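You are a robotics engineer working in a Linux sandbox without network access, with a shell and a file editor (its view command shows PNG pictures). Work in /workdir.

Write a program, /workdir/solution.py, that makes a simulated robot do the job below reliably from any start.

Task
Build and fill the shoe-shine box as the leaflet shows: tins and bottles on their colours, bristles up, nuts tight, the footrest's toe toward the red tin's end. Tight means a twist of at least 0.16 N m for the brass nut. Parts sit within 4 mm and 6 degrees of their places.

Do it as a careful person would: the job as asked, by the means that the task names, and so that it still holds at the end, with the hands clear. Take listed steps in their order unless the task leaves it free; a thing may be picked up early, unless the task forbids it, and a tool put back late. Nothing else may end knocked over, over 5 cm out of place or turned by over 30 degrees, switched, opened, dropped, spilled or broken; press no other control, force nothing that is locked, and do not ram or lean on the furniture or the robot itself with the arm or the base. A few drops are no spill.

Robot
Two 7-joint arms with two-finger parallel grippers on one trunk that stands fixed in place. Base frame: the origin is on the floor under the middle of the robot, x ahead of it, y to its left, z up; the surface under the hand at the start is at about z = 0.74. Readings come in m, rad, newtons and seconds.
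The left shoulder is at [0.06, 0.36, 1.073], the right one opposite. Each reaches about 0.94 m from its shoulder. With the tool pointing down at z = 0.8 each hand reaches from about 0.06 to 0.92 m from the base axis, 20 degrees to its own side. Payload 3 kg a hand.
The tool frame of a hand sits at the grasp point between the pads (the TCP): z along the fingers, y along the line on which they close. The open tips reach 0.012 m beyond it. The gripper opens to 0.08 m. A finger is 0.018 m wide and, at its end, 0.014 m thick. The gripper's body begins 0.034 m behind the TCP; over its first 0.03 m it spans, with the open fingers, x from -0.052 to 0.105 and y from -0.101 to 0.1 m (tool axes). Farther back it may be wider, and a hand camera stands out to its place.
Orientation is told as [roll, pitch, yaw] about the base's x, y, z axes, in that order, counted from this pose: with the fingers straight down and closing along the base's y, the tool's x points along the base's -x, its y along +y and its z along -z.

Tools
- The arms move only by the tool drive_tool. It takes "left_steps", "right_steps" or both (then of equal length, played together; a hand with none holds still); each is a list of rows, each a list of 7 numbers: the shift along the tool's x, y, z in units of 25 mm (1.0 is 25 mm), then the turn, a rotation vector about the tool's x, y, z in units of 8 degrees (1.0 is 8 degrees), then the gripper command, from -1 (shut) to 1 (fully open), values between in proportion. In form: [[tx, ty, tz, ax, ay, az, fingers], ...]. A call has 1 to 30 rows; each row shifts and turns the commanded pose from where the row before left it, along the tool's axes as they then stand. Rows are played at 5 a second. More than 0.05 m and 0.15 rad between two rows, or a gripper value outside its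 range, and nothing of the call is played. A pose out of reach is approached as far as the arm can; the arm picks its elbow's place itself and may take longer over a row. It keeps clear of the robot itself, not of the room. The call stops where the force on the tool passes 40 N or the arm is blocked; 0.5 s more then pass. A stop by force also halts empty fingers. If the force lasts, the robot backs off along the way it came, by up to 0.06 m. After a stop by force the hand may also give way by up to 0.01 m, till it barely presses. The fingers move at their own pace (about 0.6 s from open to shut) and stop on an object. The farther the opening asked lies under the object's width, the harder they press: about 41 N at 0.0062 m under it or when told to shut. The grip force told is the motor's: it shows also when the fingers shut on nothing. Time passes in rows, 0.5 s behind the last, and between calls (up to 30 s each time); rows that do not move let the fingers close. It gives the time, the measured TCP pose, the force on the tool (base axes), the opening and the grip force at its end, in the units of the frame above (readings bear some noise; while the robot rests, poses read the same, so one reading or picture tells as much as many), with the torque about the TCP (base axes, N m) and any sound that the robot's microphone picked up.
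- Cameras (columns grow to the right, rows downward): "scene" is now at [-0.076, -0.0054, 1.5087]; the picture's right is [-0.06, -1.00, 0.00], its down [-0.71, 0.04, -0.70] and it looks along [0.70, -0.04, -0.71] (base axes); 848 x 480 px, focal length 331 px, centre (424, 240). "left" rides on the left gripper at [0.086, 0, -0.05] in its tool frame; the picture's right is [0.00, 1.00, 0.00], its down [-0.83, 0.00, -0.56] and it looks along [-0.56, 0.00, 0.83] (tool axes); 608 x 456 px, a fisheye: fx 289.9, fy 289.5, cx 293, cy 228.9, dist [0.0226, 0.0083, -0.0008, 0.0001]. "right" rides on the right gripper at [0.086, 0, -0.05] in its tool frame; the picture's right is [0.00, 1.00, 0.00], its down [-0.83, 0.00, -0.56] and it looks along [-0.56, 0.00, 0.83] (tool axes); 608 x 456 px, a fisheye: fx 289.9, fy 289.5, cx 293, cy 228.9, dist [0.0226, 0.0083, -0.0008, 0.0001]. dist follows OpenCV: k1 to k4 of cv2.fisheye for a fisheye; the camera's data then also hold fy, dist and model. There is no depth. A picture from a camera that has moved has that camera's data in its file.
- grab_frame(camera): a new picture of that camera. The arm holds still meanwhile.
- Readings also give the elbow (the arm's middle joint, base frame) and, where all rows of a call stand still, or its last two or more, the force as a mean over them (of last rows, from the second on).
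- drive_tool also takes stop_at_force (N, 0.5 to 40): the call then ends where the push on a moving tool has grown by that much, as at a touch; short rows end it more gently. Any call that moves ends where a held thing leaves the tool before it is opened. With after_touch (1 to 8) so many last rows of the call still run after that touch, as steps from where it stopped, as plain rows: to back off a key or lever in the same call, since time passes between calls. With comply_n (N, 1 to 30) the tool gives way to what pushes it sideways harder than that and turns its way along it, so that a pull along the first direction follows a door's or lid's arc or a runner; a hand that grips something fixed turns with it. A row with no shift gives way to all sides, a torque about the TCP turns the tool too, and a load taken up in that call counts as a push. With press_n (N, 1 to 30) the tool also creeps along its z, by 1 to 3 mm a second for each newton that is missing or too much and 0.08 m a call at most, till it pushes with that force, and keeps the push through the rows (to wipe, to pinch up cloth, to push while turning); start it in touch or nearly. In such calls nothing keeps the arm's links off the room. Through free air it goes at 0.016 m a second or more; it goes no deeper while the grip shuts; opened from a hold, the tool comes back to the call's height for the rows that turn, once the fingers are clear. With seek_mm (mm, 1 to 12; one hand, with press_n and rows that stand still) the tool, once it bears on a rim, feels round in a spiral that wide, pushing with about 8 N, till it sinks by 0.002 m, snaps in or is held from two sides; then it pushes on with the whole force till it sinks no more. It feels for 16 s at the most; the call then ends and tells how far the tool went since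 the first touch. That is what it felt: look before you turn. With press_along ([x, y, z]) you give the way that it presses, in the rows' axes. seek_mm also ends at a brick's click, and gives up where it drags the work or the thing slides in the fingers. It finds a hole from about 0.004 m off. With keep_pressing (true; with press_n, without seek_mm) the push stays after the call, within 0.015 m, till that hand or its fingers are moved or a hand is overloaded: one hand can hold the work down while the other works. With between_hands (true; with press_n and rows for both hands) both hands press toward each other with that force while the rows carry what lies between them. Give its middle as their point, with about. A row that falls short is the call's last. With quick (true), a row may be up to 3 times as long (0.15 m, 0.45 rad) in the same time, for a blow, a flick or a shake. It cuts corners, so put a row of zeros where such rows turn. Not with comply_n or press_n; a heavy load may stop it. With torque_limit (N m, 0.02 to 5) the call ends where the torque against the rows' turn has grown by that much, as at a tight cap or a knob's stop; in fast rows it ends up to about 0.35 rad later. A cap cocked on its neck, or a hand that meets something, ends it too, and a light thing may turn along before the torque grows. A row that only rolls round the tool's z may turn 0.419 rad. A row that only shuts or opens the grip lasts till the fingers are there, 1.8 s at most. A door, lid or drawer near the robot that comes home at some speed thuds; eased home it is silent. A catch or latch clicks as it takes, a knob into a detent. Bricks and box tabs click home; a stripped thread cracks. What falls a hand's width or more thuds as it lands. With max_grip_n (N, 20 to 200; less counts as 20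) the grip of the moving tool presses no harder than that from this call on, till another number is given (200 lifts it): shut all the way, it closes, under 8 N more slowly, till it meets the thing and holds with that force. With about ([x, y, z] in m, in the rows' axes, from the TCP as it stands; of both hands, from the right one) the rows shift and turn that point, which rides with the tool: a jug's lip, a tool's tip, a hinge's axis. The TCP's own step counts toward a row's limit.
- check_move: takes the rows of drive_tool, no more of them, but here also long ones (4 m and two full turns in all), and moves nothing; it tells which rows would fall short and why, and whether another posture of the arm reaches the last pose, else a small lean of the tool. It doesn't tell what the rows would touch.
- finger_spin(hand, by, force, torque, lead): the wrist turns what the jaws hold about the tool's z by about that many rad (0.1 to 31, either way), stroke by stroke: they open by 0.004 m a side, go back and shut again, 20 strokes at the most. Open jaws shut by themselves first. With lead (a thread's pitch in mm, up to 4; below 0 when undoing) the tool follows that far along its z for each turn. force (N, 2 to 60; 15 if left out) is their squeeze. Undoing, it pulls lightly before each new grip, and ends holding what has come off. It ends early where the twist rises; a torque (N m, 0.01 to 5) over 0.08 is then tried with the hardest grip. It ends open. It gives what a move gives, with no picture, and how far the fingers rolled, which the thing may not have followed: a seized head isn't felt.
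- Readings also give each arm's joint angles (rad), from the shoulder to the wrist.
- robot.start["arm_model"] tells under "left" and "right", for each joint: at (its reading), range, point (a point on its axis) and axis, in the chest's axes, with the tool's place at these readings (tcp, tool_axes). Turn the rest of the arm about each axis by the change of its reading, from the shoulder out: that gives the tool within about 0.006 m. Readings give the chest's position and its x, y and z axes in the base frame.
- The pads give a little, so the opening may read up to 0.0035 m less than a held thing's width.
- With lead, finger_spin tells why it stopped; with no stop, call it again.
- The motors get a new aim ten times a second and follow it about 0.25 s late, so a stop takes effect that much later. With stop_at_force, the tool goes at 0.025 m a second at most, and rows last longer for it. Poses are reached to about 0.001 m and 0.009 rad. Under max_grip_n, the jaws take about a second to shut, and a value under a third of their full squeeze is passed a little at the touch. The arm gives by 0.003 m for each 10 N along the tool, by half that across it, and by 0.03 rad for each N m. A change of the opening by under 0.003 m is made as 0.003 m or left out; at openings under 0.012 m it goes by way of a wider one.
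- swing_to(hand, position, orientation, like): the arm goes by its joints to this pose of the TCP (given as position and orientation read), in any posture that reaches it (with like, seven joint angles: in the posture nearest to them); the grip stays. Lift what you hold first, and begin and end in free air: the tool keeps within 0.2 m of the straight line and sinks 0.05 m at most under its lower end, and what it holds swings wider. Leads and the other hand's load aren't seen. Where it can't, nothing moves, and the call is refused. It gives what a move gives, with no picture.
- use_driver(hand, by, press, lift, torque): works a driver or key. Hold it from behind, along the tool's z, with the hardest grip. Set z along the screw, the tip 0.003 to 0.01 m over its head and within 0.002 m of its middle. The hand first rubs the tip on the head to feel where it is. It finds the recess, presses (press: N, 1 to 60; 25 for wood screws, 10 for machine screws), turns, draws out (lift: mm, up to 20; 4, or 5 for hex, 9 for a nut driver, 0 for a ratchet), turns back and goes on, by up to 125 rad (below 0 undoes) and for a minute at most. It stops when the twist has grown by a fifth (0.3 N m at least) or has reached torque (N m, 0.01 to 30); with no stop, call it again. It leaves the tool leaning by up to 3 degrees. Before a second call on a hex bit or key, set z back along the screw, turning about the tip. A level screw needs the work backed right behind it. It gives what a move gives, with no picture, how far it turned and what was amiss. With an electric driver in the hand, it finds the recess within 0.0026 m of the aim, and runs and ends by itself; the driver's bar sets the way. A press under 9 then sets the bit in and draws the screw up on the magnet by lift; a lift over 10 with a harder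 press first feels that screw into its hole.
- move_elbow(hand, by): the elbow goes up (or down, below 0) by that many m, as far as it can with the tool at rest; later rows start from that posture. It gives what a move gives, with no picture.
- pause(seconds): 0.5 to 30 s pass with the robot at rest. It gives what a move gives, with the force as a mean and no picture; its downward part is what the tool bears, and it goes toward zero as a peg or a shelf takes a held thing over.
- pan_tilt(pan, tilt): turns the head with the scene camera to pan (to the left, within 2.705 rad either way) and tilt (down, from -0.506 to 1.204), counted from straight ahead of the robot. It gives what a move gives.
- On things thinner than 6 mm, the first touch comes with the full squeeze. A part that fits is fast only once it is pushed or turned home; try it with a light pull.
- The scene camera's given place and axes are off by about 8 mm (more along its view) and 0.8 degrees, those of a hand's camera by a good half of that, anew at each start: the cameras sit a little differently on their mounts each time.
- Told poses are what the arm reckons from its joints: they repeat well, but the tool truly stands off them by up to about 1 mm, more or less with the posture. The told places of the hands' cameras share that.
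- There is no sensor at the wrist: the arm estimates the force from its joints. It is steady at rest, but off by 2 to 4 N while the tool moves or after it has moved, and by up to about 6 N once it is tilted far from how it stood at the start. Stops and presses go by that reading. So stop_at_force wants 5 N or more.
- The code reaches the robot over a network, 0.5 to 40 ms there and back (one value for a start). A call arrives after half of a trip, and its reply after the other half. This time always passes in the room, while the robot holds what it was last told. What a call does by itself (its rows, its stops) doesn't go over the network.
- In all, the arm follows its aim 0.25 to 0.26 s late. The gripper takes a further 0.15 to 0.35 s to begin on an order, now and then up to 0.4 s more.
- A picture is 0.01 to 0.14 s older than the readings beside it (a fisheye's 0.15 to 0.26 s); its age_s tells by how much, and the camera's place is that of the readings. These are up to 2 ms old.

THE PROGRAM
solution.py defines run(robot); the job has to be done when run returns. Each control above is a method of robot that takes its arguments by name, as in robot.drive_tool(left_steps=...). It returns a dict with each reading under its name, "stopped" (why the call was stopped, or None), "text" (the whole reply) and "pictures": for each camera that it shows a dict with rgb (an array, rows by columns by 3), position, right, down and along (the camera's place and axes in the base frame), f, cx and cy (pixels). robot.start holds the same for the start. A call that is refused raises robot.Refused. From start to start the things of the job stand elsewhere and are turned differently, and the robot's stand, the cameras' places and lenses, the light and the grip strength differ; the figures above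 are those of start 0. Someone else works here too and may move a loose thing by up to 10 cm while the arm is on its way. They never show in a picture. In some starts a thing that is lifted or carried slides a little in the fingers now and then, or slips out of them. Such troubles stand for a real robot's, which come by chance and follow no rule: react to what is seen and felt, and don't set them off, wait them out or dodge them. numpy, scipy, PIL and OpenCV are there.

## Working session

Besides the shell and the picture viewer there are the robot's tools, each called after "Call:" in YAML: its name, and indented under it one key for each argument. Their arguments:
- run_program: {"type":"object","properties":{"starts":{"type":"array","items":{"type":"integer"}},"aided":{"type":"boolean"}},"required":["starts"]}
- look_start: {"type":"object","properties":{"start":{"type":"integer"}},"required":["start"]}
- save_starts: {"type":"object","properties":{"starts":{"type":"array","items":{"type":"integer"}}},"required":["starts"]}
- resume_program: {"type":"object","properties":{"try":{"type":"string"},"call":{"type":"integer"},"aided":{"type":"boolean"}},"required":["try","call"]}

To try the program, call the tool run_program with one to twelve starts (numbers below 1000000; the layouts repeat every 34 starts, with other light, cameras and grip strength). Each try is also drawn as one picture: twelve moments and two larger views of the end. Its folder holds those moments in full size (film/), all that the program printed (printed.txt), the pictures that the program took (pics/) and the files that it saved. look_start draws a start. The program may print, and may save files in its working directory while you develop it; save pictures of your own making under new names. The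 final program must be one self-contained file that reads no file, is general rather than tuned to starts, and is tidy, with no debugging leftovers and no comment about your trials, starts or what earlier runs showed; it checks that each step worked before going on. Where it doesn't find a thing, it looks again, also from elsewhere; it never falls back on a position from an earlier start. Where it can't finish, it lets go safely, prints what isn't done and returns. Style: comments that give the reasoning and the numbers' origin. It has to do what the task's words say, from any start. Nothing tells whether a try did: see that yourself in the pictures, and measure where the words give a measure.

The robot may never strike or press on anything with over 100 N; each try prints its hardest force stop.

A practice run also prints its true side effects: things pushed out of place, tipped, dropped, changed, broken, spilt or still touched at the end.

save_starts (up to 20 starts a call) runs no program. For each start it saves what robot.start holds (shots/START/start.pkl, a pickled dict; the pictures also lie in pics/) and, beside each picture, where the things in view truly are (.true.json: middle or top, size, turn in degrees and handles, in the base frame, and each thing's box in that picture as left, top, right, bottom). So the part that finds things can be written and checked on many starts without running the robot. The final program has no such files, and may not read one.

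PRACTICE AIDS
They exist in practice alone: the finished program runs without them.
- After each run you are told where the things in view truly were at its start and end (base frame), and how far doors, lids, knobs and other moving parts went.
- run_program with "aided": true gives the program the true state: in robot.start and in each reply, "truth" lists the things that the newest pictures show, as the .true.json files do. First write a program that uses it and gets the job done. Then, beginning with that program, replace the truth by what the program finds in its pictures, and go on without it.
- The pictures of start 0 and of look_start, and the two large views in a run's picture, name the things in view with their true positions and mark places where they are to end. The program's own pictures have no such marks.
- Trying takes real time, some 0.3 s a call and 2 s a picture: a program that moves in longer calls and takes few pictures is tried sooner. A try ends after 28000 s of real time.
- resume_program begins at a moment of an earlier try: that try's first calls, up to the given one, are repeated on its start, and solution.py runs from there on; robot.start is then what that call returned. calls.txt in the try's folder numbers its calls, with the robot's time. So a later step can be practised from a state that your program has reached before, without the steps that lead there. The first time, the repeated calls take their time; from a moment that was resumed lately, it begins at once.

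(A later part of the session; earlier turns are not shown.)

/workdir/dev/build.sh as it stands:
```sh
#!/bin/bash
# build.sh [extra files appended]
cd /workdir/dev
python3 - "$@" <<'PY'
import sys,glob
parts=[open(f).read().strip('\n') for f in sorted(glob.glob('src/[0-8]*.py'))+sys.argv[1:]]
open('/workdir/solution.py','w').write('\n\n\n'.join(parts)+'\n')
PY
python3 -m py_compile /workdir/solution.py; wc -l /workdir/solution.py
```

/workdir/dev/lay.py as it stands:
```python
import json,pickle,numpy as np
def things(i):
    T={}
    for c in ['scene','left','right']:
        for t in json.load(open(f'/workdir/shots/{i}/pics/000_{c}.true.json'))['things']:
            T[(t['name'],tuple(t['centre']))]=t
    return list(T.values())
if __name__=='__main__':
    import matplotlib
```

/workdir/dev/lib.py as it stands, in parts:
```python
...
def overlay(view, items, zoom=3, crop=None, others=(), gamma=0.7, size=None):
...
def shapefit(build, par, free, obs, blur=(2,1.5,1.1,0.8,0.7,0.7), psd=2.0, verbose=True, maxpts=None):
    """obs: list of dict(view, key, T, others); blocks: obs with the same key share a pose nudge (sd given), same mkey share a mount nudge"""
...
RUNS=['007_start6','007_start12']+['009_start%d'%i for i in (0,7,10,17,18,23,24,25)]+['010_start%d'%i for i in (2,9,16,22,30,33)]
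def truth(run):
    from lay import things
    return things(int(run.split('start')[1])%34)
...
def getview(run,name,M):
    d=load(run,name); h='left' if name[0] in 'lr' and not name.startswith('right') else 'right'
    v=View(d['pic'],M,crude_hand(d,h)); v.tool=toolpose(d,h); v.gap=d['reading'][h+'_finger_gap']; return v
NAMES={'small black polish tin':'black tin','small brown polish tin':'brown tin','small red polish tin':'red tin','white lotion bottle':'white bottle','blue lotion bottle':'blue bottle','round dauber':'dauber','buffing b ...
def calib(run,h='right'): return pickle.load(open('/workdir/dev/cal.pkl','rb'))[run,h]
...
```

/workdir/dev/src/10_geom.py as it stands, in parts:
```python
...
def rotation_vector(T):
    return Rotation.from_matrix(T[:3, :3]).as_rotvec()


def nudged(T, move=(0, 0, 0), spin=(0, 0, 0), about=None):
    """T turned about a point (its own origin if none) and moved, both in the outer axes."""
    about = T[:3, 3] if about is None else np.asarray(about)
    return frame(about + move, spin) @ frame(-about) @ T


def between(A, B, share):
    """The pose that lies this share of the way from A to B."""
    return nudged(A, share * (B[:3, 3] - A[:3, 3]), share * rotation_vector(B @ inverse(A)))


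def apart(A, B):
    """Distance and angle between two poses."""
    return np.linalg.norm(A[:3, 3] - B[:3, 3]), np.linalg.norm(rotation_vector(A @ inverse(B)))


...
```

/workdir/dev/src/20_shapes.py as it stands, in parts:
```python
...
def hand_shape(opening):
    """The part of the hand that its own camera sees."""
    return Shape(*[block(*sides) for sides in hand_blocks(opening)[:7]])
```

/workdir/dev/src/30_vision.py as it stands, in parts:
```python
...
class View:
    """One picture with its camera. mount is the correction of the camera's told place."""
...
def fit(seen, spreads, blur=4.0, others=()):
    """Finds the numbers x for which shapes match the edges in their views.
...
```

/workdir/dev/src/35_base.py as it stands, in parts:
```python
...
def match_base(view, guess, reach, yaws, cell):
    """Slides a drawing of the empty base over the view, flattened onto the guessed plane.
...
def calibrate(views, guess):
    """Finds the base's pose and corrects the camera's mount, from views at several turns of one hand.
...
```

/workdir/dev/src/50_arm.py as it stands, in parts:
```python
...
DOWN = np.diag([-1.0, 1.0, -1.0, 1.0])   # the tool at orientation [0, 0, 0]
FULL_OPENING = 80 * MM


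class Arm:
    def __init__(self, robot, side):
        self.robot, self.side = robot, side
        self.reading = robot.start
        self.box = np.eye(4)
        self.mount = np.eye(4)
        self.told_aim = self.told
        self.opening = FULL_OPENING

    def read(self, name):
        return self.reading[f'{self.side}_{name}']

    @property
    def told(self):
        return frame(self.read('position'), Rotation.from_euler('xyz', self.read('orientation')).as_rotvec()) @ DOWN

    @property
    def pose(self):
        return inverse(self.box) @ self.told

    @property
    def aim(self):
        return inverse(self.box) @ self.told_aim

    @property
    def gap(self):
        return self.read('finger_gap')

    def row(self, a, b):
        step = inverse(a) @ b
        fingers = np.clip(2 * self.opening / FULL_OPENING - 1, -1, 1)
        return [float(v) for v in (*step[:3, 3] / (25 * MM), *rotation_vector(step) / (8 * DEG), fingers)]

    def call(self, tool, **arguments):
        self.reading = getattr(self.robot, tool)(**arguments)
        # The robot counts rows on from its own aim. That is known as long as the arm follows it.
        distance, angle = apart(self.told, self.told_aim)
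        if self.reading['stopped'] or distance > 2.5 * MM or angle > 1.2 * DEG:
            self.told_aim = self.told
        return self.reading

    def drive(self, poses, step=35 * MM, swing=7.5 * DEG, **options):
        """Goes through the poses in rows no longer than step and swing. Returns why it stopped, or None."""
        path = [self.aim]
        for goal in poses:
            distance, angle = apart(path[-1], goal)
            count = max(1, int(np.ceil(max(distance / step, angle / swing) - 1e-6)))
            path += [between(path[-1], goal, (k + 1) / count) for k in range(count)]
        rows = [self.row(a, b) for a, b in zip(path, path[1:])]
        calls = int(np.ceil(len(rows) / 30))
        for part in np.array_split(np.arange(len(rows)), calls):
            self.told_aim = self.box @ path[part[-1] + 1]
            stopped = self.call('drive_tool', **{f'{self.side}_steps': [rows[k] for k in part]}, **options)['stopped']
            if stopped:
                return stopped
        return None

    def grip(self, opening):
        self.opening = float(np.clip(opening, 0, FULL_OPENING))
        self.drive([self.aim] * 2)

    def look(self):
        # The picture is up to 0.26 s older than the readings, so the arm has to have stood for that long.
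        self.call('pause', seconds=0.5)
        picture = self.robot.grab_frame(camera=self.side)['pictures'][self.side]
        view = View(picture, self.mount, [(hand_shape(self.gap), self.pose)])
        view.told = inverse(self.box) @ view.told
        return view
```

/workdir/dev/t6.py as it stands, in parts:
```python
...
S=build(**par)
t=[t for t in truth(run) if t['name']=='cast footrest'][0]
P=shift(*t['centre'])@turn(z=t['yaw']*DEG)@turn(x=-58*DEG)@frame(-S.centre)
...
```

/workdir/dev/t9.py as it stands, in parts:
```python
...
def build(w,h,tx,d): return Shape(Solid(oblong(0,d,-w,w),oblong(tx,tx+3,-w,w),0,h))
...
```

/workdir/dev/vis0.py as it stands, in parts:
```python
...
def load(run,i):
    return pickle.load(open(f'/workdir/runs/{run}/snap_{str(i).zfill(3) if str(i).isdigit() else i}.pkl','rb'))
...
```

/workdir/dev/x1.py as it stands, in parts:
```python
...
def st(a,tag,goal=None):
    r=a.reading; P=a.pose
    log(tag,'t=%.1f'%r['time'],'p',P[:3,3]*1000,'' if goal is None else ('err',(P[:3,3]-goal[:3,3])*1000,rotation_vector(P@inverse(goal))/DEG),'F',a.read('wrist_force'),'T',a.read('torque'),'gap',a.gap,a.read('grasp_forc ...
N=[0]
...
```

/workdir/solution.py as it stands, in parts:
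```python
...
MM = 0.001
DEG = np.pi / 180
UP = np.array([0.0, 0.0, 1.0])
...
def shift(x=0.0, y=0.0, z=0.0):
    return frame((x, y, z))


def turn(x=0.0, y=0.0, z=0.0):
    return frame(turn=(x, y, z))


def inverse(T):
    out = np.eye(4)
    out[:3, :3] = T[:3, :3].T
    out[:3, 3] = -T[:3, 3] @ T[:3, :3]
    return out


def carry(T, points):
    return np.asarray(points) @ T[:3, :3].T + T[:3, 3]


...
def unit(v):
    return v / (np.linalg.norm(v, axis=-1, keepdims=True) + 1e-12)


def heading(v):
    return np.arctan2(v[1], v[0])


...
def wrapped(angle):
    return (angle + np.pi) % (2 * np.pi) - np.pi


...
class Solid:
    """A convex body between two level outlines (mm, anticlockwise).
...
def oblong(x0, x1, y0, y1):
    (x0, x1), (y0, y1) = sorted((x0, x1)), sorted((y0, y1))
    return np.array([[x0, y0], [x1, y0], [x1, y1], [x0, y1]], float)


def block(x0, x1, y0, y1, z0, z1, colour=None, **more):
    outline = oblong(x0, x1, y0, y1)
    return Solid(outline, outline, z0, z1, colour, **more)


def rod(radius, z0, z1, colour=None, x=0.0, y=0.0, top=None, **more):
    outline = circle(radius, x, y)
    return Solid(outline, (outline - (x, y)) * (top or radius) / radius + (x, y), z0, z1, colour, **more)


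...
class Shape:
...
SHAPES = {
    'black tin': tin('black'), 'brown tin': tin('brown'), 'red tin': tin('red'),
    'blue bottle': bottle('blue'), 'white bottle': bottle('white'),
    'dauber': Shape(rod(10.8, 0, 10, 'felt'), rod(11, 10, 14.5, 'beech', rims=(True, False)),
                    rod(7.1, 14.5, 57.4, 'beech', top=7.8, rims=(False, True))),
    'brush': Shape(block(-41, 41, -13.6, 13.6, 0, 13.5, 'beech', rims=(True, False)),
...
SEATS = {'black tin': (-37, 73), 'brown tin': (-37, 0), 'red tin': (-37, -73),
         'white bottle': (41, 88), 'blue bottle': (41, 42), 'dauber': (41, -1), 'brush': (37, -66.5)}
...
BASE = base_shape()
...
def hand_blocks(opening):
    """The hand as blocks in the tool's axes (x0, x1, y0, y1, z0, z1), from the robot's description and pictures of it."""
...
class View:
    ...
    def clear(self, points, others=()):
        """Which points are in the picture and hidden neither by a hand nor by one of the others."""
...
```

```bash
cd /workdir/dev
cat > src/40_world.py <<'EOF'
# ---------------------------------------------------------------------------
# What stands where
# ---------------------------------------------------------------------------

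BOARD_Z, TABLE_Z = -14 * MM, -26 * MM   # the work board that the kit lies on, and the table
WORK_BOARD = Shape(block(-205, 134, -440, 440, -26, -14, 'beech'))
LEAFLET = Shape(Solid(oblong(0, 186, -210, 210), oblong(145, 148, -210, 210), 0, 265, 'white'))

# The racks are part of the work board. Each is given by the pose of the part that stands in it.
ALONG_Y = turn(z=90 * DEG)
RACKS = [(kind, shift(x * MM, y * MM, z * MM) @ ALONG_Y) for kind, x, y, z in (
    ('divider', -165, 300, -14), ('side board', -115, 300, -14), ('side board', -65, 300, -14),
    ('end board', 5, 255, -14), ('end board', 90, 355, -14), ('bridge', -160, 0, -4))]
SOCKETS = shift(0, -340 * MM, 0) @ turn(z=-90 * DEG)
FITTINGS = Shape(
    *[block(x - 10, x + 10, y + end * reach - 7, y + end * reach + 7, -14, 2) for end in (-1, 1) for x, y, reach in
      ((-165, 300, 97), (-115, 300, 97), (-65, 300, 97), (5, 255, 50), (90, 355, 50))],
    *[block(-186, -134, end * 80 - 5, end * 80 + 5, -14, 4) for end in (-1, 1)],
    *[rod(8.5, -14, 0, None, 0, y) for y in (-310, -370)],
    *[rod(4, -14, -2, None, -165, y) for y in (-345, -400)])
BIN = Shape(block(20, 260, 470, 660, -26, 110))


def ground(points):
    """The height of the base, the work board or the table under each point."""
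    x, y = points[..., 0], points[..., 1]
    on_base = (abs(x) < BASE.high[0]) & (abs(y) < BASE.high[1])
    on_board = (x > WORK_BOARD.low[0]) & (x < WORK_BOARD.high[0]) & (abs(y) < WORK_BOARD.high[1])
    return np.where(on_base, 0.0, np.where(on_board, BOARD_Z, TABLE_Z))


class Thing:
    def __init__(self, kind, pose=None, shape=None):
        self.kind, self.pose = kind, pose
        self.shape = shape or SHAPES[kind]
        self.placed = False

    @property
    def centre(self):
        return carry(self.pose, self.shape.centre)


class Obstacles:
    """Points on everything that stands above the ground, for keeping the hands clear."""

    def __init__(self, things):
        points = np.vstack([carry(t.pose, t.shape.points) for t in things if t.pose is not None] +
                           [WORK_BOARD.edges[:, :3]])
        # The flat tops of base and board are left to ground(), which is exact and quicker.
        flat = (abs(points[:, 2] - ground(points)) < MM) & (abs(ground(points + 6 * MM) - ground(points - 6 * MM)) < MM)
        self.points = points[~flat & (points[:, 2] > TABLE_Z)].astype(np.float32)

    def clearance(self, pose, blocks, enough=12 * MM):
        """The least distance, up to enough, between these blocks at a pose and anything else."""
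        corners = carry(pose, blocks[:, CORNERS])
        least = min(enough, (corners[..., 2] - ground(corners)).min())
        low, high = corners.min((0, 1)) - enough, corners.max((0, 1)) + enough
        near = self.points[self.points[:, 2] > low[2]]
        near = near[((near > low) & (near < high)).all(1)]
        return min(least, block_distance(carry(inverse(pose), near), blocks))


CORNERS = np.array([(x, y, z) for x in (0, 1) for y in (2, 3) for z in (4, 5)])


def block_distance(points, blocks):
    if len(points) == 0:
        return np.inf
    outside = [np.maximum(blocks[:, 2 * k, None] - points[:, k], points[:, k] - blocks[:, 2 * k + 1, None]) for k in range(3)]
    return np.maximum(np.maximum(outside[0], outside[1]), outside[2]).min()


def padded_hand(opening):
    """The hand's blocks in metres. Parts far from the fingers stray more when the hand is a little turned."""
    pads = np.array([0.5] * 6 + [3, 3, 4, 4, 8, 12])
    return (hand_blocks(opening) + pads[:, None] * (-1, 1, -1, 1, -1, 1)) * MM


def bounding_block(shape):
    return np.stack([shape.low, shape.high], 1).reshape(1, 6)
EOF
cat > src/60_plan.py <<'EOF'
# ---------------------------------------------------------------------------
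# Planning: which hand takes a thing, how, and by which way
# ---------------------------------------------------------------------------

SPARE = 5 * MM        # room on either side of a thing between the open fingers
RELEASE = 3 * MM      # the same when letting go, where the thing lies between them for sure
STAND_OFF = 55 * MM   # from this far back the hand's camera has the thing in the middle of its picture


class Grasp:
    """The tool's pose in a thing's axes. The fingers close along closing, and come along approach turned by lean about it."""

    def __init__(self, point, closing, approach, lean, width, cost):
        y = np.array(closing, float)
        z = carry(frame(turn=y * lean * DEG), approach)
        self.pose = frame(np.array(point) * MM)
        self.pose[:3, :3] = np.stack([np.cross(y, z), y, z], 1)
        self.width, self.cost = width * MM, cost


def grasps_of(kind):
    """All the ways to hold a part. The cost prefers a square hold near its middle."""
    across, inward = (0, 1, 0), (0, 0, -1)
    slight, any_lean = range(-40, 41, 10), range(-150, 151, 10)
    if 'tin' in kind:
        ways = [((0, 0, z), lean, 51.5, (z - 19) / 6 + (lean / 25) ** 2) for z in (19, 21, 23) for lean in slight]
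    elif 'bottle' in kind:
        ways = [((0, 0, z), lean, width, cost + min((lean / 45) ** 2, 1.5)) for lean in any_lean
                for z, width, cost in ((69, 21.6, 0.2), (47, 27.6, 0), (33, 27.6, 0), (14, 27.6, 0.5))]
    elif kind == 'dauber':
        ways = [((0, 0, z), lean, 15.3, cost + min((lean / 45) ** 2, 1.5)) for lean in any_lean
                for z, cost in ((50, 0.2), (42, 0), (31, 0.1))]
    elif kind == 'brush':
        ways = [((0, 0, z), lean, 27.5, (z - 14) / 4 + (lean / 25) ** 2) for z in (14, 16, 18) for lean in slight]
    elif kind == 'nut':
        ways = [((0, 0, z), lean, 26, (z - 15) / 4 + (lean / 20) ** 2) for z in (15, 17) for lean in slight]
    elif kind == 'bridge':
        ways = [((x, 0, 12), lean, 36, (x / 40) ** 2 + (lean / 25) ** 2) for x in (-40, -20, 0, 20, 40) for lean in slight]
    elif kind == 'footrest':
        ways = [((x, 0, 21), lean, 49 + 0.15 * x, (x / 20) ** 2 + (lean / 25) ** 2) for x in (-15, 0, 10) for lean in slight]
    else:
        length, thickness, height = 2 * SHAPES[kind].solids[0].corners.max(0) / MM * (1, 1, 0.5)
        ways = [((x, 0, height - depth), lean, thickness, (x / 70) ** 2 + (lean / 25) ** 2 + (4 - depth) / 10)
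                for x in np.arange(-105, 106, 15) if abs(x) < length / 2 - 9 for depth in (-2, 4) for lean in slight]
    grasps = [Grasp(point, across, inward, lean, width, cost) for point, lean, width, cost in ways]
    if kind == 'footrest':
        # It has no symmetry that would turn the hand round. Tipped over, only its heel bar can be had.
        grasps += [Grasp(point, (0, -1, 0), inward, lean, width, cost) for point, lean, width, cost in ways]
        grasps += [Grasp((-33, y, z), (side, 0, 0), inward, lean, 4.5, 3 + (lean / 40) ** 2 + (z - 38) / 2 + abs(y) / 20)
                   for side in (-1, 1) for lean in slight for y in (-10, 0, 10) for z in (38.5, 40, 41.5)]
    points = SHAPES[kind].points
    return [g for g in grasps if block_distance(carry(inverse(g.pose), points), padded_hand(g.width + 2 * SPARE)) > 0]


def symmetries_of(kind):
    """The turns about its own z that leave a part as it is."""
    step = 360 if kind == 'footrest' else 15 if is_round(kind) else 180
    return np.array([turn(z=angle * DEG) for angle in range(0, 360, step)])


def is_round(kind):
    return kind.split()[-1] in ('tin', 'bottle', 'dauber', 'nut')


GRASPS = {kind: grasps_of(kind) for kind in SHAPES}
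SYMMETRIES = {kind: symmetries_of(kind) for kind in SHAPES}


class Leg:
    """One carry: an arm takes a thing with a grasp and sets it down at a goal.

    start and goal are the thing's poses, each turned by the symmetry that suits the arm.
    """

    def __init__(self, cost, arm, grasp, start, goal):
        self.cost, self.arm, self.grasp, self.start, self.goal = cost, arm, grasp, start, goal


def best_station(arm, obstacles, grasp, poses, efforts, spare):
    """Of a thing's like poses, the one at which the hand has it easiest: (cost, pose)."""
    best = (np.inf, None)
    hand = padded_hand(grasp.width + 2 * spare)
    for k in np.argsort(efforts):
        if efforts[k] >= best[0]:
            break
        room = np.inf
        for back in (0, 12 * MM, 30 * MM, STAND_OFF):
            room = min(room, obstacles.clearance(poses[k] @ grasp.pose @ shift(z=-back), hand, 6 * MM))
            if room < 0.4 * MM:
                break
        else:
            best = min(best, (efforts[k] + (1 - room / (6 * MM)) ** 2, poses[k]), key=lambda found: found[0])
    return best


def plan_leg(arms, obstacles, kind, start, goal, rise, allowed=lambda arm, grasp: True, limit=np.inf):
    """The cheapest way to carry a thing from start to goal, where it comes down from rise above. None if there is none."""
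    starts, goals = start @ SYMMETRIES[kind], goal @ SYMMETRIES[kind]
    options = []
    for arm in arms:
        for grasp in GRASPS[kind]:
            if allowed(arm, grasp):
                taking = np.maximum(arm.effort(starts @ grasp.pose), arm.effort(shift(z=30 * MM) @ starts @ grasp.pose))
                setting = np.maximum(arm.effort(goals @ grasp.pose), arm.effort(shift(z=rise) @ goals @ grasp.pose))
                options.append((grasp.cost + taking.min() + setting.min(), arm, grasp, taking, setting))
    best = None
    for least, arm, grasp, taking, setting in sorted(options, key=lambda option: option[0]):
        if least >= limit:
            break
        set_cost, set_pose = best_station(arm, obstacles, grasp, goals, setting, RELEASE)
        if grasp.cost + taking.min() + set_cost < limit:
            take_cost, take_pose = best_station(arm, obstacles, grasp, starts, taking, SPARE)
            if grasp.cost + take_cost + set_cost < limit:
                best = Leg(grasp.cost + take_cost + set_cost, arm, grasp, take_pose, set_pose)
                limit = best.cost
    return best


def lean_and_yaw(arm, pose):
    """A tool pose as a lean from straight down (rotation vector) after a yaw, counted the way the wrist gets there."""
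    axis = np.cross(-UP, pose[:3, 2])
    lean = unit(axis) * np.arctan2(np.linalg.norm(axis), -pose[2, 2])
    yaw = heading((frame(turn=-lean) @ pose @ DOWN)[:2, 0])
    expected = arm.posture(pose)[1] + heading(pose[:3, 3] - arm.shoulder)
    return lean, expected + wrapped(yaw - expected)


def route(arm, obstacles, start, goal, opening, load=None):
    """Poses that lead up from start, across at the lowest height that keeps 12 mm from everything, and down to goal.

    load is the shape and the pose in the tool's axes of what the hand holds.
    """
    (lean_a, yaw_a), (lean_b, yaw_b) = lean_and_yaw(arm, start), lean_and_yaw(arm, goal)
    count = int(max(np.linalg.norm(goal[:2, 3] - start[:2, 3]) / (20 * MM),
                    (abs(yaw_b - yaw_a) + np.linalg.norm(lean_b - lean_a)) / (7 * DEG))) + 2
    level = [frame(start[:3, 3] + share * (goal[:3, 3] - start[:3, 3]), lean_a + share * (lean_b - lean_a))
             @ turn(z=yaw_a + share * (yaw_b - yaw_a)) @ DOWN for share in np.linspace(0, 1, count)]
    hand = padded_hand(opening)

    def free(pose):
        return obstacles.clearance(pose, hand) >= 8 * MM and (
            load is None or obstacles.clearance(pose @ load[1], bounding_block(load[0])) >= 12 * MM)

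    for height in np.arange(min(start[2, 3], goal[2, 3]), 0.42, 15 * MM):
        across = [arm.within_reach(shift(z=max(0, height - pose[2, 3])) @ pose) for pose in level]
        if all(free(pose) for pose in across):
            # The arm follows a quarter of a second late; a row at rest keeps it from cutting a corner.
            return [across[0]] + across + [across[-1], goal]
    raise Trouble('no free way for the hand')
EOF
python3 - <<'EOF'
s=open('/workdir/dev/src/50_arm.py').read()
s=s.replace('''    def row(self, a, b):''','''    @property
    def shoulder(self):
        return carry(inverse(self.box), (0.06, 0.36 * self.sign, 1.073))

    def posture(self, poses):
        """For tool poses: the distance from shoulder to wrist, and the turn of the last joint.

        By the arm's model the wrist lies 0.207 m behind the TCP and 0.088 m beside the tool's axis,
        on the shoulder's side. The turn is 0 with the camera toward the shoulder; the joint's range
        has its middle at 45 degrees toward the other arm.
        """
        x, z = poses[..., :3, 0], poses[..., :3, 2]
        out = poses[..., :3, 3] - 0.207 * z - self.shoulder
        along = np.sum(out * z, -1)
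        side = out - along[..., None] * z
        twist = np.arctan2(np.sum(np.cross(side, x) * z, -1), -np.sum(side * x, -1))
        middle = -45 * DEG * self.sign
        return np.hypot(along, np.linalg.norm(side, axis=-1) - 0.088), middle + wrapped(twist - middle)

    def effort(self, poses):
        """How awkward tool poses are for this arm; infinite where it cannot take them."""
        stretch, twist = self.posture(poses)
        off_middle = abs(twist + 45 * DEG * self.sign)
        lean = np.arccos(np.clip(-poses[..., 2, 2], -1, 1))
        effort = (np.maximum(stretch - 0.67, 0) / 0.03) ** 2 + (off_middle / (150 * DEG)) ** 4 + (lean / (50 * DEG)) ** 2
        return np.where((stretch < STRETCH) & (off_middle < TWIST) & (lean < 62 * DEG), effort, np.inf)

    def within_reach(self, pose):
        """The pose, drawn toward the shoulder as far as needed."""
        for _ in range(4):
            excess = self.posture(pose)[0] - STRETCH
            if excess > 0:
                pose = frame(unit((self.shoulder - pose[:3, 3]) * (1, 1, 0)) * (excess + 0.2 * MM)) @ pose
        return pose

    def row(self, a, b):''')
s=s.replace("self.robot, self.side = robot, side","self.robot, self.side, self.sign = robot, side, 1 if side == 'left' else -1")
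s=s.replace('''FULL_OPENING = 80 * MM
''','''FULL_OPENING = 80 * MM
STRETCH = 0.713      # shoulder to wrist; the straight arm has 0.719 m
TWIST = 148 * DEG    # the last joint goes 164 degrees either way from its middle


class Trouble(Exception):
    """A step did not go as planned. The job looks again and tries anew."""
''')
open('/workdir/dev/src/50_arm.py','w').write(s)
EOF
cat > t10.py <<'EOF'
import time; t=time.time()
from lib import *
from lay import things
print('load',time.time()-t,{k:len(v) for k,v in GRASPS.items()})
class FR: start={'left_position':[0,0,0],'left_orientation':[0,0,0],'right_position':[0,0,0],'right_orientation':[0,0,0]}
def world(i):
    tr=things(i); c=[t for t in tr if t['name']=='bridge board'][0]['centre']; B=shift(c[0]+.16,c[1],.766)
    A=[Arm(FR,s) for s in ('left','right')]
    for a in A: a.box=B
    W=[Thing('base',np.eye(4),BASE),Thing('f',np.eye(4),FITTINGS),Thing('bin',np.eye(4),BIN),Thing('leaflet',shift(.165,0,-.026),LEAFLET)]
    for t in tr:
        k=NAMES[t['name']]
        if any(w.kind==k and np.linalg.norm(w.centre-carry(inverse(B),t['centre']))<.005 for w in W): continue
        W.append(Thing(k,inverse(B)@frame(t['centre'],(0,0,t['yaw']*DEG))@frame(-SHAPES[k].centre))); W[-1].odd=t['tilt']>0
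    return A,W,B
STEPS=[(k,shift(*np.array(SEATS[k])*MM)@ALONG_Y,.02) for k in ('red tin','brown tin','black tin','brush','dauber','blue bottle','white bottle')]+[('divider',ALONG_Y,.025),('side board',shift(.076)@ALONG_Y,.05),('side board',shift(-.076)@ALONG_Y,.05),('end board',shift(0,-.128),.05),('end board',shift(0,.128),.05),('bridge',shift(z=.11)@ALONG_Y,.04),('nut',shift(0,-.128,.124),.025),('nut',shift(0,.128,.124),.025),('footrest',shift(z=.124)@inverse(ALONG_Y),.02)]
if __name__=='__main__':
  for i in map(int,sys.argv[1:]):
    A,W,B=world(i); t=time.time(); out=[]
    for k,goal,rise in STEPS:
        best=None
        for th in [w for w in W if w.kind==k and not w.placed]:
            L=None if th.odd else plan_leg(A,Obstacles([w for w in W if w is not th]),k,th.pose,goal,rise,(lambda a,g:g.pose[2,2]<-.999) if k=='nut' else (lambda a,g:True))
            if best is None or (L and (best[1] is None or L.cost<best[1].cost)): best=(th,L)
        th,L=best; 
        if L:
            g=L.grasp.pose; out.append(f"{k[:7]}:{L.arm.side[0]} {L.cost:.1f}"+(f" x{g[0,3]*1000:.0f}" if abs(g[0,3])>.001 else '')+(f" l{np.arccos(-g[2,2])/DEG:.0f}" if g[2,2]>-.999 else ''))
            route(L.arm,Obstacles([w for w in W if w is not th]),shift(z=.03)@L.start@g,shift(z=rise)@L.goal@g,L.grasp.width,(th.shape,inverse(g)))
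        else: out.append(f"{k[:7]}:"+('odd' if th.odd else 'NONE'))
        th.pose=goal; th.placed=True
    print(i,B[:2,3],'%.0fs'%(time.time()-t),' | '.join(out))
EOF
python3 t10.py 0 2 11 20 22 12 15 18 26 27 31 6
```

```text
load 1.2521862983703613 {'black tin': 27, 'brown tin': 27, 'red tin': 27, 'blue bottle': 76, 'white bottle': 76, 'dauber': 79, 'brush': 17, 'nut': 18, 'divider': 199, 'side board': 200, 'end board': 79, 'bridge': 26, 'footrest': 156}
0 [ 0.655 -0.04 ] 4s red tin:r 0.7 | brown t:r 0.7 | black t:r 0.7 | brush:NONE | dauber:odd | blue bo:r 0.0 | white b:r 0.0 | divider:r 1.5 x-30 | side bo:r 0.2 x-30 | side bo:l 1.1 x-45 l10 | end boa:l 0.4 x-15 l10 | end boa:l 0.2 x30 | bridge:NONE | nut:r 0.6 | nut:r 0.6 | footres:r 0.0
2 [0.755 0.01 ] 4s red tin:r 0.7 | brown t:r 0.7 | black t:l 1.3 l10 | brush:r 3.1 l10 | dauber:odd | blue bo:r 1.4 l20 | white b:r 2.3 l30 | divider:l 2.0 x30 l10 | side bo:r 6.3 x-90 l30 | side bo:l 1.1 x-45 l10 | end boa:l 1.3 x-45 l10 | end boa:l 1.1 x30 | bridge:NONE | nut:r 0.6 | nut:NONE | footres:r 0.5 l10
11 [0.755 0.01 ] 3s red tin:r 0.7 | brown t:r 0.7 | black t:r 1.5 l10 | brush:r 3.5 | dauber:r 1.5 l30 | blue bo:l 1.0 l20 | white b:l 0.3 l10 | divider:l 2.0 x30 l10 | side bo:r 6.3 x-90 l30 | side bo:l 1.1 x-45 l10 | end boa:l 1.3 x-45 l10 | end boa:l 1.1 x30 | bridge:NONE | nut:r 0.3 | nut:NONE | footres:r 0.5 l10
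20 [0.755 0.01 ] 3s red tin:r 0.7 | brown t:r 0.7 | black t:l 0.7 | brush:NONE | dauber:odd | blue bo:r 1.4 l20 | white b:r 2.3 l30 | divider:l 2.0 x30 l10 | side bo:r 6.3 x-90 l30 | side bo:l 1.1 x-45 l10 | end boa:l 1.3 x-45 l10 | end boa:l 1.1 x30 | bridge:NONE | nut:r 0.6 | nut:NONE | footres:r 0.5 l10
22 [0.755 0.01 ] 3s red tin:r 0.7 | brown t:r 1.3 l10 | black t:r 2.6 l20 | brush:odd | dauber:r 0.6 l20 | blue bo:r 1.4 l20 | white b:odd | divider:l 2.0 x30 l10 | side bo:r 6.3 x-90 l30 | side bo:l 1.1 x-45 l10 | end boa:l 1.3 x-45 l10 | end boa:l 1.1 x30 | bridge:NONE | nut:r 0.6 | nut:NONE | footres:r 0.5 l10
12 [ 0.755 -0.14 ] 4s red tin:r 0.7 | brown t:r 0.7 | black t:r 0.8 | brush:r 1.7 l10 | dauber:r 0.6 l20 | blue bo:r 0.3 l10 | white b:odd | divider:r 1.5 x-30 l10 | side bo:r 1.5 x-30 l10 | side bo:l 1.1 x-45 l10 | end boa:r 2.4 x-45 l20 | end boa:l 1.7 x-30 | bridge:NONE | nut:r 0.3 | nut:r 1.3 | footres:r 1.1 l10
15 [ 0.755 -0.14 ] 4s red tin:r 0.7 | brown t:r 0.7 | black t:r 0.7 | brush:NONE | dauber:r 1.4 l20 | blue bo:r 0.3 l10 | white b:r 0.7 l20 | divider:r 1.5 x-30 l10 | side bo:r 1.5 x-30 l10 | side bo:l 1.1 x-45 l10 | end boa:r 2.4 x-45 l20 | end boa:l 1.7 x-30 | bridge:NONE | nut:r 0.6 | nut:r 1.2 | footres:r 0.0
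18 [ 0.755 -0.09 ] 3s red tin:r 0.7 | brown t:r 0.7 | black t:r 0.7 | brush:r 3.0 l10 | dauber:r 0.1 l10 | blue bo:r 0.4 l10 | white b:odd | divider:r 1.5 x-30 | side bo:r 2.4 x-60 l10 | side bo:l 1.1 x-45 l10 | end boa:r 4.9 x-45 l30 | end boa:l 1.2 x-30 | bridge:NONE | nut:r 0.3 | nut:NONE | footres:r 0.0
26 [ 0.755 -0.04 ] 4s red tin:r 1.4 l10 | brown t:r 0.7 | black t:r 0.9 | brush:r 2.6 | dauber:r 0.4 l10 | blue bo:r 0.7 l20 | white b:r 1.5 l30 | divider:r 2.0 x-45 l10 | side bo:r 3.7 x-75 l20 | side bo:l 1.1 x-45 l10 | end boa:l 2.5 x-45 l20 | end boa:l 1.1 x-30 | bridge:NONE | nut:r 0.6 | nut:odd | footres:r 0.1
27 [ 0.755 -0.09 ] 3s red tin:r 0.7 | brown t:r 0.7 | black t:odd | brush:r 2.4 | dauber:r 0.1 l10 | blue bo:r 0.4 l10 | white b:odd | divider:r 1.5 x-30 | side bo:r 2.4 x-60 l10 | side bo:l 1.1 x-45 l10 | end boa:r 4.9 x-45 l30 | end boa:l 1.2 x-30 | bridge:NONE | nut:r 0.6 | nut:NONE | footres:r 0.0
31 [ 0.755 -0.04 ] 3s red tin:r 0.7 | brown t:r 0.7 | black t:r 0.9 | brush:r 2.5 | dauber:r 0.4 l10 | blue bo:r 0.7 l20 | white b:r 1.4 l20 | divider:r 2.0 x-45 l10 | side bo:r 3.7 x-75 l20 | side bo:l 1.1 x-45 l10 | end boa:l 2.5 x-45 l20 | end boa:l 1.1 x-30 | bridge:NONE | nut:r 0.3 | nut:NONE | footres:r 0.1
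6 [ 0.705 -0.14 ] 4s red tin:r 0.7 | brown t:r 0.7 | black t:r 0.8 | brush:r 2.0 l10 | dauber:r 0.6 l20 | blue bo:r 0.0 | white b:r 0.3 l10 | divider:r 1.5 x-30 l10 | side bo:r 0.2 x-30 | side bo:l 1.1 x-45 l10 | end boa:r 0.6 x-30 l10 | end boa:l 0.3 x-30 | bridge:NONE | nut:r 0.6 | nut:r 0.6 | footres:odd
```

```bash
cd /workdir/dev; python3 - <<'EOF'
s=open('src/60_plan.py').read()
s=s.replace("(z - 14) / 4 + (lean / 25) ** 2) for z in (14, 16, 18) for lean in slight]","(z - 15) / 4 + (lean / 25) ** 2) for z in (15, 17, 19, 21) for lean in slight]")
s=s.replace("ways = [((x, 0, 12), lean, 36, (x / 40) ** 2 + (lean / 25) ** 2) for x in (-40, -20, 0, 20, 40) for lean in slight]","ways = [((x, 0, z), lean, 36, (x / 40) ** 2 + (lean / 25) ** 2 + (z - 13) / 8)\n                for x in (-40, -20, 0, 20, 40) for z in (13, 17.5, 20) for lean in slight]")
open('src/60_plan.py','w').write(s)
s=open('src/50_arm.py').read()
i=s.index("    def call(self"); j=s.index("    def grip(")
s=s[:i]+'''    def call(self, tool, **arguments):
        self.reading = getattr(self.robot, tool)(**arguments)
        return self.reading

    def drive(self, poses, step=35 * MM, swing=7.5 * DEG, **options):
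        """Goes through the poses in rows no longer than step and swing. Returns why it stopped, or None."""
        path = [self.told_aim]
        for goal in poses:
            goal = self.box @ goal
            distance, angle = apart(path[-1], goal)
            count = max(1, int(np.ceil(max(distance / step, angle / swing) - 1e-6)))
            path += [between(path[-1], goal, (k + 1) / count) for k in range(count)]
        rows = [self.row(a, b) for a, b in zip(path, path[1:])]
        for part in np.array_split(np.arange(len(rows)), int(np.ceil(len(rows) / 30))):
            stopped = self.call('drive_tool', **{f'{self.side}_steps': [rows[k] for k in part]}, **options)['stopped']
            # The robot counts rows on from its own aim, not from where the tool stands. That aim is
            # the path's end as long as the arm followed; otherwise the tool's place is the best guess.
            self.told_aim = path[part[-1] + 1]
            distance, angle = apart(self.told, self.told_aim)
            if stopped or distance > 5 * MM or angle > 2 * DEG:
                self.told_aim = self.told
            if stopped:
                return stopped
        return None

    def move(self, poses, **speed):
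        """A move through free air, which has to arrive."""
        stopped = self.drive(poses, **speed)
        if stopped:
            raise Trouble(f'the {self.side} arm was stopped: {stopped}')

    def settle(self, goal, within=0.35 * MM):
        """Brings the tool to a pose more exactly than a plain move does.

        The arm leaves out changes under about 1 mm or half a degree, so it is led off by 3 mm and
        1.5 degrees and comes back in one row, until it lands well.
        """
        for attempt in range(7):
            self.told_aim = between(self.told_aim, self.told, 1 / (1 + attempt) if attempt < 2 else 0.35)
            self.move([nudged(goal, [3 * MM] * 3, [1.5 * DEG] * 3)] * 3 + [goal])
            miss = self.pose @ inverse(goal)
            if (np.linalg.norm(self.pose[:2, 3] - goal[:2, 3]) < within
                    and np.linalg.norm(rotation_vector(miss)) < within / 0.1):
                break

'''+s[j:]
open('src/50_arm.py','w').write(s)
EOF
cat > x2.py <<'EOF'
import pickle,time
np.set_printoptions(suppress=True,precision=2,linewidth=200)
NAMES={'small black polish tin':'black tin','small brown polish tin':'brown tin','small red polish tin':'red tin','white lotion bottle':'white bottle','blue lotion bottle':'blue bottle','round dauber':'dauber','buffing brush':'brush','bridge board':'bridge','cast footrest':'footrest','brass nut':'nut','pale divider':'divider','side board':'side board','end board':'end board'}
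def log(*a):
    with open('log.txt','a') as f: print(*a,file=f)
def down(p,yaw=0,pitch=0): return shift(*np.array(p)*MM)@turn(z=yaw*DEG)@turn(y=pitch*DEG)@DOWN
def st(a,tag,goal=None):
    r=a.reading; P=a.pose
    log(tag,'t=%.1f'%r['time'],*(('p',P[:3,3]*1000) if goal is None else ('err',(P[:3,3]-goal[:3,3])*1000,rotation_vector(P@inverse(goal))/DEG)),'F',a.read('wrist_force'),'gap',a.gap,a.read('grasp_force'),(r['stopped'] or '')[:100])
N=[0]
class Job:
    def __init__(s,robot):
        s.robot=robot; s.arms=[Arm(robot,h) for h in ('right','left')]
        for a in s.arms: a.drive([down((420,420*a.sign,1080))])
        robot.pause(seconds=.5); r=robot.grab_frame(camera='scene')
        sc,G=match_base(View(r['pictures']['scene'],np.eye(4)),shift(.7,-.05,.766),0.25,np.arange(-20,21,5)*DEG,4*MM)
        for a in s.arms:
            a.box=G; v=G[:2,3]-[0.06,0.36*a.sign]; az=heading(v)/DEG; u=np.r_[unit(v),0]; vs=[]
            a.drive([down(-120*u+[0,0,260],az)])
            for dy,pitch,back,up in [(0,-10,0.14,0.17),(75,10,0.09,0.2),(0,22,0.10,0.2),(-75,10,0.09,0.2)]:
                back=max(back,np.linalg.norm(v)-(0.66 if pitch>15 else 0.74)); a.drive([down((-back*u+[0,0,up])*1000,az+dy,pitch)]); vs.append(a.look())
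            B,sup=calibrate(vs,np.eye(4)); a.box=a.home=G@B; log(a.side,a.box[:3,3]*1000,sup)
            a.park=inverse(a.box)@down((420,420*a.sign,1080)); a.drive([a.park])
        c=[t for t in r['truth'] if t['name']=='bridge board'][0]['centre']; s.B=B=shift(c[0]+.16,c[1],.766)
        s.fixed=[Thing('base',np.eye(4),BASE),Thing('f',np.eye(4),FITTINGS),Thing('bin',np.eye(4),BIN),Thing('leaflet',shift(.165,0,-.026),LEAFLET)]
        s.things=[]
        for t in r['truth']:
            k=NAMES[t['name']]; s.things.append(Thing(k,inverse(B)@frame(t['centre'],(0,0,t['yaw']*DEG))@frame(-SHAPES[k].centre))); s.things[-1].odd=t['tilt']>0
    def obst(s,th=None): return Obstacles(s.fixed+[t for t in s.things if t is not th])
    def others(s,*th): return [(t.shape,t.pose) for t in s.things+s.fixed[:1] if t not in th]
    def look(s,a,name,held=None,H=None):
        a.box=a.home; a.call('pause',seconds=.5); r=s.robot.grab_frame(camera=a.side); s.truth=r['truth']
        v=View(r['pictures'][a.side],a.mount,[(hand_shape(a.gap),a.pose)]); v.told=inverse(a.box)@v.told
        if held: held.pose=a.pose@H
        c=np.clip(a.pose[:3,3],BASE.low,BASE.high)
        x,e,sup=fit([(v,BASE,lambda x:nudged(np.eye(4),x[:3],x[3:],c))],[MM]*3+[.15*DEG]*3,1.4,s.others(s.fixed[0]))
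        X=nudged(np.eye(4),x[:3],x[3:],c); a.box=a.box@X; v.told=inverse(X)@v.told; v.in_front=[(hand_shape(a.gap),a.pose)]
        log('  reg',x[:3]*1000,x[3:]/DEG,'%.2f'%sup)
        N[0]+=1; pickle.dump(dict(view=v.__dict__|dict(in_front=[],smooth=None,slopes=None,rgb=v.rgb.astype(np.uint8)),tool=a.pose,gap=a.gap,things=[(t.kind,t.pose) for t in s.things],H=H),open(f'v_{N[0]:03d}_{name}.pkl','wb'))
        return v
    def cmp(s,th,tag):
        c=[carry(inverse(s.B),t['centre']) for t in s.truth if NAMES[t['name']]==th.kind]
        if c: log('  ',tag,'est-true',min([(th.centre-q)*1000 for q in c],key=np.linalg.norm))
    def put(s,kind,goal,mouth,press=10):
        best=None
        for th in [w for w in s.things if w.kind==kind and not w.placed]:
            L=None if th.odd else plan_leg(s.arms,s.obst(th),kind,th.pose,goal(),mouth+.012,(lambda a,g:g.pose[2,2]<-.999) if kind=='nut' else (lambda a,g:True))
            if L and (best is None or L.cost<best[1].cost): best=(th,L)
        if not best: log(kind,'NO PLAN'); return
        th,L=best; a=L.arm; G=L.grasp.pose; S=th.shape; nm=kind.replace(' ','')
        log('==',kind,a.side,'%.1f'%L.cost,G[:3,3]*1000,'lean %.0f'%(np.arccos(-G[2,2])/DEG))
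        for o in s.arms:
            if o is not a and apart(o.pose,o.park)[0]>.02: o.move(route(o,s.obst(),o.aim,o.park,o.opening))
        a.opening=L.grasp.width+2*SPARE; T=L.start
        a.move(route(a,s.obst(),a.aim,T@G@shift(z=-STAND_OFF),a.opening))
        v=s.look(a,nm+'_pre')
        x,e,sup=fit([(v,S,lambda x:nudged(T,x[:3],x[3:]))],[3*MM,3*MM,1*MM,.005,.005,1e-4 if is_round(kind) else .02],others=s.others(th)); th.pose=T=nudged(T,x[:3],x[3:]); log('  fit',x*1000,'%.2f'%sup); s.cmp(th,'pre')
        a.settle(T@G@shift(z=-.035),.8*MM)
        a.drive([T@G],step=4*MM,stop_at_force=8); st(a,'  at',T@G)
        a.grip(0); st(a,'  shut',T@G)
        D=inverse(a.pose)@T@G; H=frame(D[:3,3]*(1,0,1),rotation_vector(D)*(0,1,0))@inverse(G)
        a.move([shift(z=.03)@a.aim],step=8*MM)
        sym=inverse(goal())@L.goal; W=goal()@sym@inverse(H)
        a.move(route(a,s.obst(th),a.aim,shift(z=mouth+.012)@W,a.gap,(S,H)),step=25*MM); st(a,'  over',shift(z=mouth+.012)@W)
        v=s.look(a,nm+'_hover',th,H); P=a.pose
        x,e,sup=fit([(v,S,lambda x:P@frame(x[:3],x[3:])@H)],[3*MM,.5*MM,3*MM,.5*DEG,3*DEG,(2 if kind=='footrest' else .5)*DEG],others=s.others(th)); H=frame(x[:3],x[3:])@H
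        log('  inhand',x[:3]*1000,x[3:]/DEG,'sd',e[:3]*1000,e[3:]/DEG,'%.2f'%sup); th.pose=P@H; s.cmp(th,'hover')
        for ref in s.things:
            if ref.placed and ((ref.kind=='end board' and kind in('bridge','nut')) or (ref.kind=='bridge' and kind=='footrest')):
                R=ref.pose; x,e,sup=fit([(v,ref.shape,lambda x:nudged(R,x[:3],x[3:]))],[.5*MM]*3+[.2*DEG]*3,2,others=s.others(ref)); ref.pose=nudged(R,x[:3],x[3:]); log('  ref',ref.kind,x[:3]*1000,x[3:]/DEG,'%.2f'%sup)
        W=goal()@sym@inverse(H)
        a.settle(shift(z=mouth+.005)@W); st(a,'  settled',shift(z=mouth+.005)@W)
        dn=[float(q) for q in -a.pose[2,:3]]
        if kind=='nut':
            why=a.drive([shift(z=-.008)@a.aim],step=1*MM,stop_at_force=5); st(a,'  touch',W)
            for k in range(3):
                a.call('finger_spin',hand=a.side,by=31,lead=1.0,torque=.25,force=20); st(a,'  spin',W); log(a.reading['text'][:700].split('left_position')[0]); log({k:v for k,v in a.reading.items() if not k.startswith(('left_','right_','chest','truth','pictures','text','head'))})
                a.told_aim=a.told
                s.look(a,nm+'_spun'); s.cmp(th,'spun')
            a.opening=a.gap
        else:
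            why=a.drive([shift(z=-min(.011,mouth+.004))@a.aim],step=1.5*MM,stop_at_force=6); st(a,'  touch',W)
            if why or a.read('wrist_force')[2]>5:
                s.look(a,nm+'_stuck',th,H)
                a.drive([a.aim]*5,press_n=press,seek_mm=3,press_along=dn); a.told_aim=a.told; st(a,'  seek',W); log({k:v for k,v in a.reading.items() if not k.startswith(('left_','right_','chest','truth','pictures','text','head'))})
            a.drive([shift(z=W[2,3]-a.aim[2,3]-.0025)@a.aim],step=2.5*MM,stop_at_force=12); st(a,'  down',W)
        th.pose=a.pose@H if kind!='nut' else goal()
        a.grip(L.grasp.width+2*RELEASE)
        a.move([a.aim@shift(z=-.025)],step=8*MM); a.move([a.aim@shift(z=-.035)])
        v=s.look(a,nm+'_done'); T=th.pose
        x,e,sup=fit([(v,S,lambda x:nudged(T,x[:3],x[3:]))],[1*MM]*3+[.5*DEG]*3,3,others=s.others(th)); th.pose=nudged(T,x[:3],x[3:]); th.placed=True
        log('  done',(th.pose[:3,3]-goal()[:3,3])*1000,rotation_vector(th.pose@inverse(goal()@sym))/DEG,'%.2f'%sup); s.cmp(th,'done')
def run(robot):
    j=Job(robot)
    for k in ('red tin','brown tin','black tin','brush','dauber','blue bottle','white bottle'): j.put(k,lambda:shift(*np.array(SEATS[k])*MM)@ALONG_Y,.007)
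    j.put('divider',lambda:ALONG_Y,.016)
    for x in (.076,-.076): j.put('side board',lambda:shift(x)@ALONG_Y,.042)
    for y in (-.128,.128): j.put('end board',lambda:shift(0,y),.042)
    def stud(sg): return carry([t for t in j.things if t.kind=='end board' and t.pose[1,3]*sg>0][0].pose,(0,0,.138))
    j.put('bridge',lambda:frame((stud(1)+stud(-1))/2*(1,1,0)+(0,0,.11),(0,0,heading(stud(1)-stud(-1)))),.028)
    for sg in (-1,1): j.put('nut',lambda:frame(stud(sg)*(1,1,0)+(0,0,.124)),.014)
    def br():
        T=[t for t in j.things if t.kind=='bridge'][0].pose
        return frame(T[:3,3]*(1,1,0)+(0,0,.124),(0,0,heading(T[:3,0]*-np.sign(T[1,0]))))
    j.put('footrest',br,.012)
    for a in j.arms: a.move(route(a,j.obst(),a.aim,a.park,a.opening))
EOF
./build.sh x2.py
```

```text
1019 /workdir/solution.py
```

Call:
run_program:
  starts: [1,11]
  aided: true

```text
start 1: the program ran to its end; ended at 886 s after 426 calls; force stops 0; side effects: none; picture: runs/012_start1/film.png
truly, at the start (base frame, m): side board middle [0.54, 0.26, 0.773], turned -90.0 degrees; end board middle [0.66, 0.215, 0.821], turned -90.0 degrees; side board middle [0.59, 0.26, 0.773], turned -90.0 degrees; end board middle [0.745, 0.315, 0.821], turned -90.0 degrees; pale divider middle [0.49, 0.26, 0.768], turned -90.0 degrees; small black polish tin middle [0.633, -0.233, 0.763], turned 93.0 degrees; small brown polish tin middle [0.587, -0.343, 0.763], turned -94.0 degrees; small red polish tin middle [0.554, -0.425, 0.763], turned 47.0 degrees; white lotion bottle middle [0.489, -0.224, 0.791], turned -162.0 degrees; blue lotion bottle middle [0.74, -0.305, 0.791], turned -90.0 degrees; round dauber middle [0.785, -0.444, 0.781], turned -113.0 degrees;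 buffing brush middle [0.74, -0.415, 0.768], turned -90.0 degrees; bridge board middle [0.495, -0.04, 0.769], turned -90.0 degrees; cast footrest middle [0.655, -0.381, 0.778], turned -90.0 degrees; brass nut middle [0.503, -0.346, 0.76], turned -131.0 degrees; brass nut middle [0.49, -0.44, 0.763], turned -90.0 degrees
truly, at the end (base frame, m): side board middle [0.736, -0.042, 0.788], turned -86.0 degrees; end board middle [0.655, -0.112, 0.806], turned 13.0 degrees; side board middle [0.577, -0.042, 0.81], turned -89.0 degrees; end board middle [0.652, 0.089, 0.836], turned 0.0 degrees; pale divider middle [0.65, -0.038, 0.783], turned -91.0 degrees; small black polish tin middle [0.614, 0.034, 0.778], turned 89.0 degrees; small brown polish tin middle [0.613, -0.04, 0.778], turned -46.0 degrees; small red polish tin middle [0.61, -0.112, 0.778], turned 89.0 degrees; white lotion bottle middle [0.693, 0.049, 0.806], turned -150.0 degrees; blue lotion bottle middle [0.693, 0.002, 0.806], turned -60.0 degrees; round dauber middle [0.691, -0.04, 0.796], turned -77.0 degrees; buffing brush middle [0.686, -0.107, 0.783], turned -91.0 degrees; bridge board middle [0.496, -0.04, 0.769], turned -90.0 degrees; cast footrest middle [0.496, -0.042, 0.787], turned -89.0 degrees; brass nut middle [0.652, 0.089, 0.899], turned 100.0 degrees; brass nut middle [0.573, -0.198, 0.76], turned 141.0 degrees

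start 11: the program ran to its end; ended at 805 s after 387 calls; force stops 0; side effects: none; picture: runs/012_start11/film.png
truly, at the start (base frame, m): side board middle [0.64, 0.31, 0.773], turned -90.0 degrees; end board middle [0.76, 0.265, 0.821], turned -90.0 degrees; side board middle [0.69, 0.31, 0.773], turned -90.0 degrees; end board middle [0.845, 0.365, 0.821], turned -90.0 degrees; pale divider middle [0.59, 0.31, 0.768], turned -90.0 degrees; small black polish tin middle [0.665, -0.205, 0.763], turned -90.0 degrees; small brown polish tin middle [0.665, -0.293, 0.763], turned -90.0 degrees; small red polish tin middle [0.665, -0.381, 0.763], turned -90.0 degrees; white lotion bottle middle [0.573, -0.236, 0.791], turned 170.0 degrees; blue lotion bottle middle [0.586, -0.287, 0.791], turned -86.0 degrees; round dauber middle [0.883, -0.163, 0.781], turned -58.0 degrees; buffing brush middle [0.84, -0.365, 0.768], turned -90.0 degrees; bridge board middle [0.595, 0.01, 0.769], turned -90.0 degrees; cast footrest middle [0.755, -0.331, 0.778], turned -90.0 degrees; brass nut middle [0.59, -0.335, 0.763], turned -90.0 degrees; brass nut middle [0.595, -0.423, 0.76], turned -51.0 degrees
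truly, at the end (base frame, m): side board middle [0.831, 0.01, 0.788], turned -90.0 degrees; end board middle [0.755, -0.118, 0.836], turned 0.0 degrees; side board middle [0.679, 0.009, 0.788], turned -90.0 degrees; end board middle [0.756, 0.138, 0.836], turned 0.0 degrees; pale divider middle [0.756, 0.009, 0.783], turned -90.0 degrees; small black polish tin middle [0.718, 0.081, 0.778], turned -106.0 degrees; small brown polish tin middle [0.718, 0.008, 0.778], turned -45.0 degrees; small red polish tin middle [0.719, -0.065, 0.778], turned -30.0 degrees; white lotion bottle middle [0.797, 0.098, 0.806], turned -166.0 degrees; blue lotion bottle middle [0.797, 0.052, 0.806], turned -91.0 degrees; round dauber middle [0.796, 0.01, 0.796], turned -16.0 degrees; buffing brush middle [0.794, -0.056, 0.783], turned -90.0 degrees; bridge board middle [0.754, 0.009, 0.884], turned -90.0 degrees; cast footrest middle [0.755, 0.008, 0.902], turned -90.0 degrees; brass nut middle [0.755, -0.118, 0.899], turned 131.0 degrees; brass nut middle [0.595, -0.423, 0.76], turned -51.0 degrees
```

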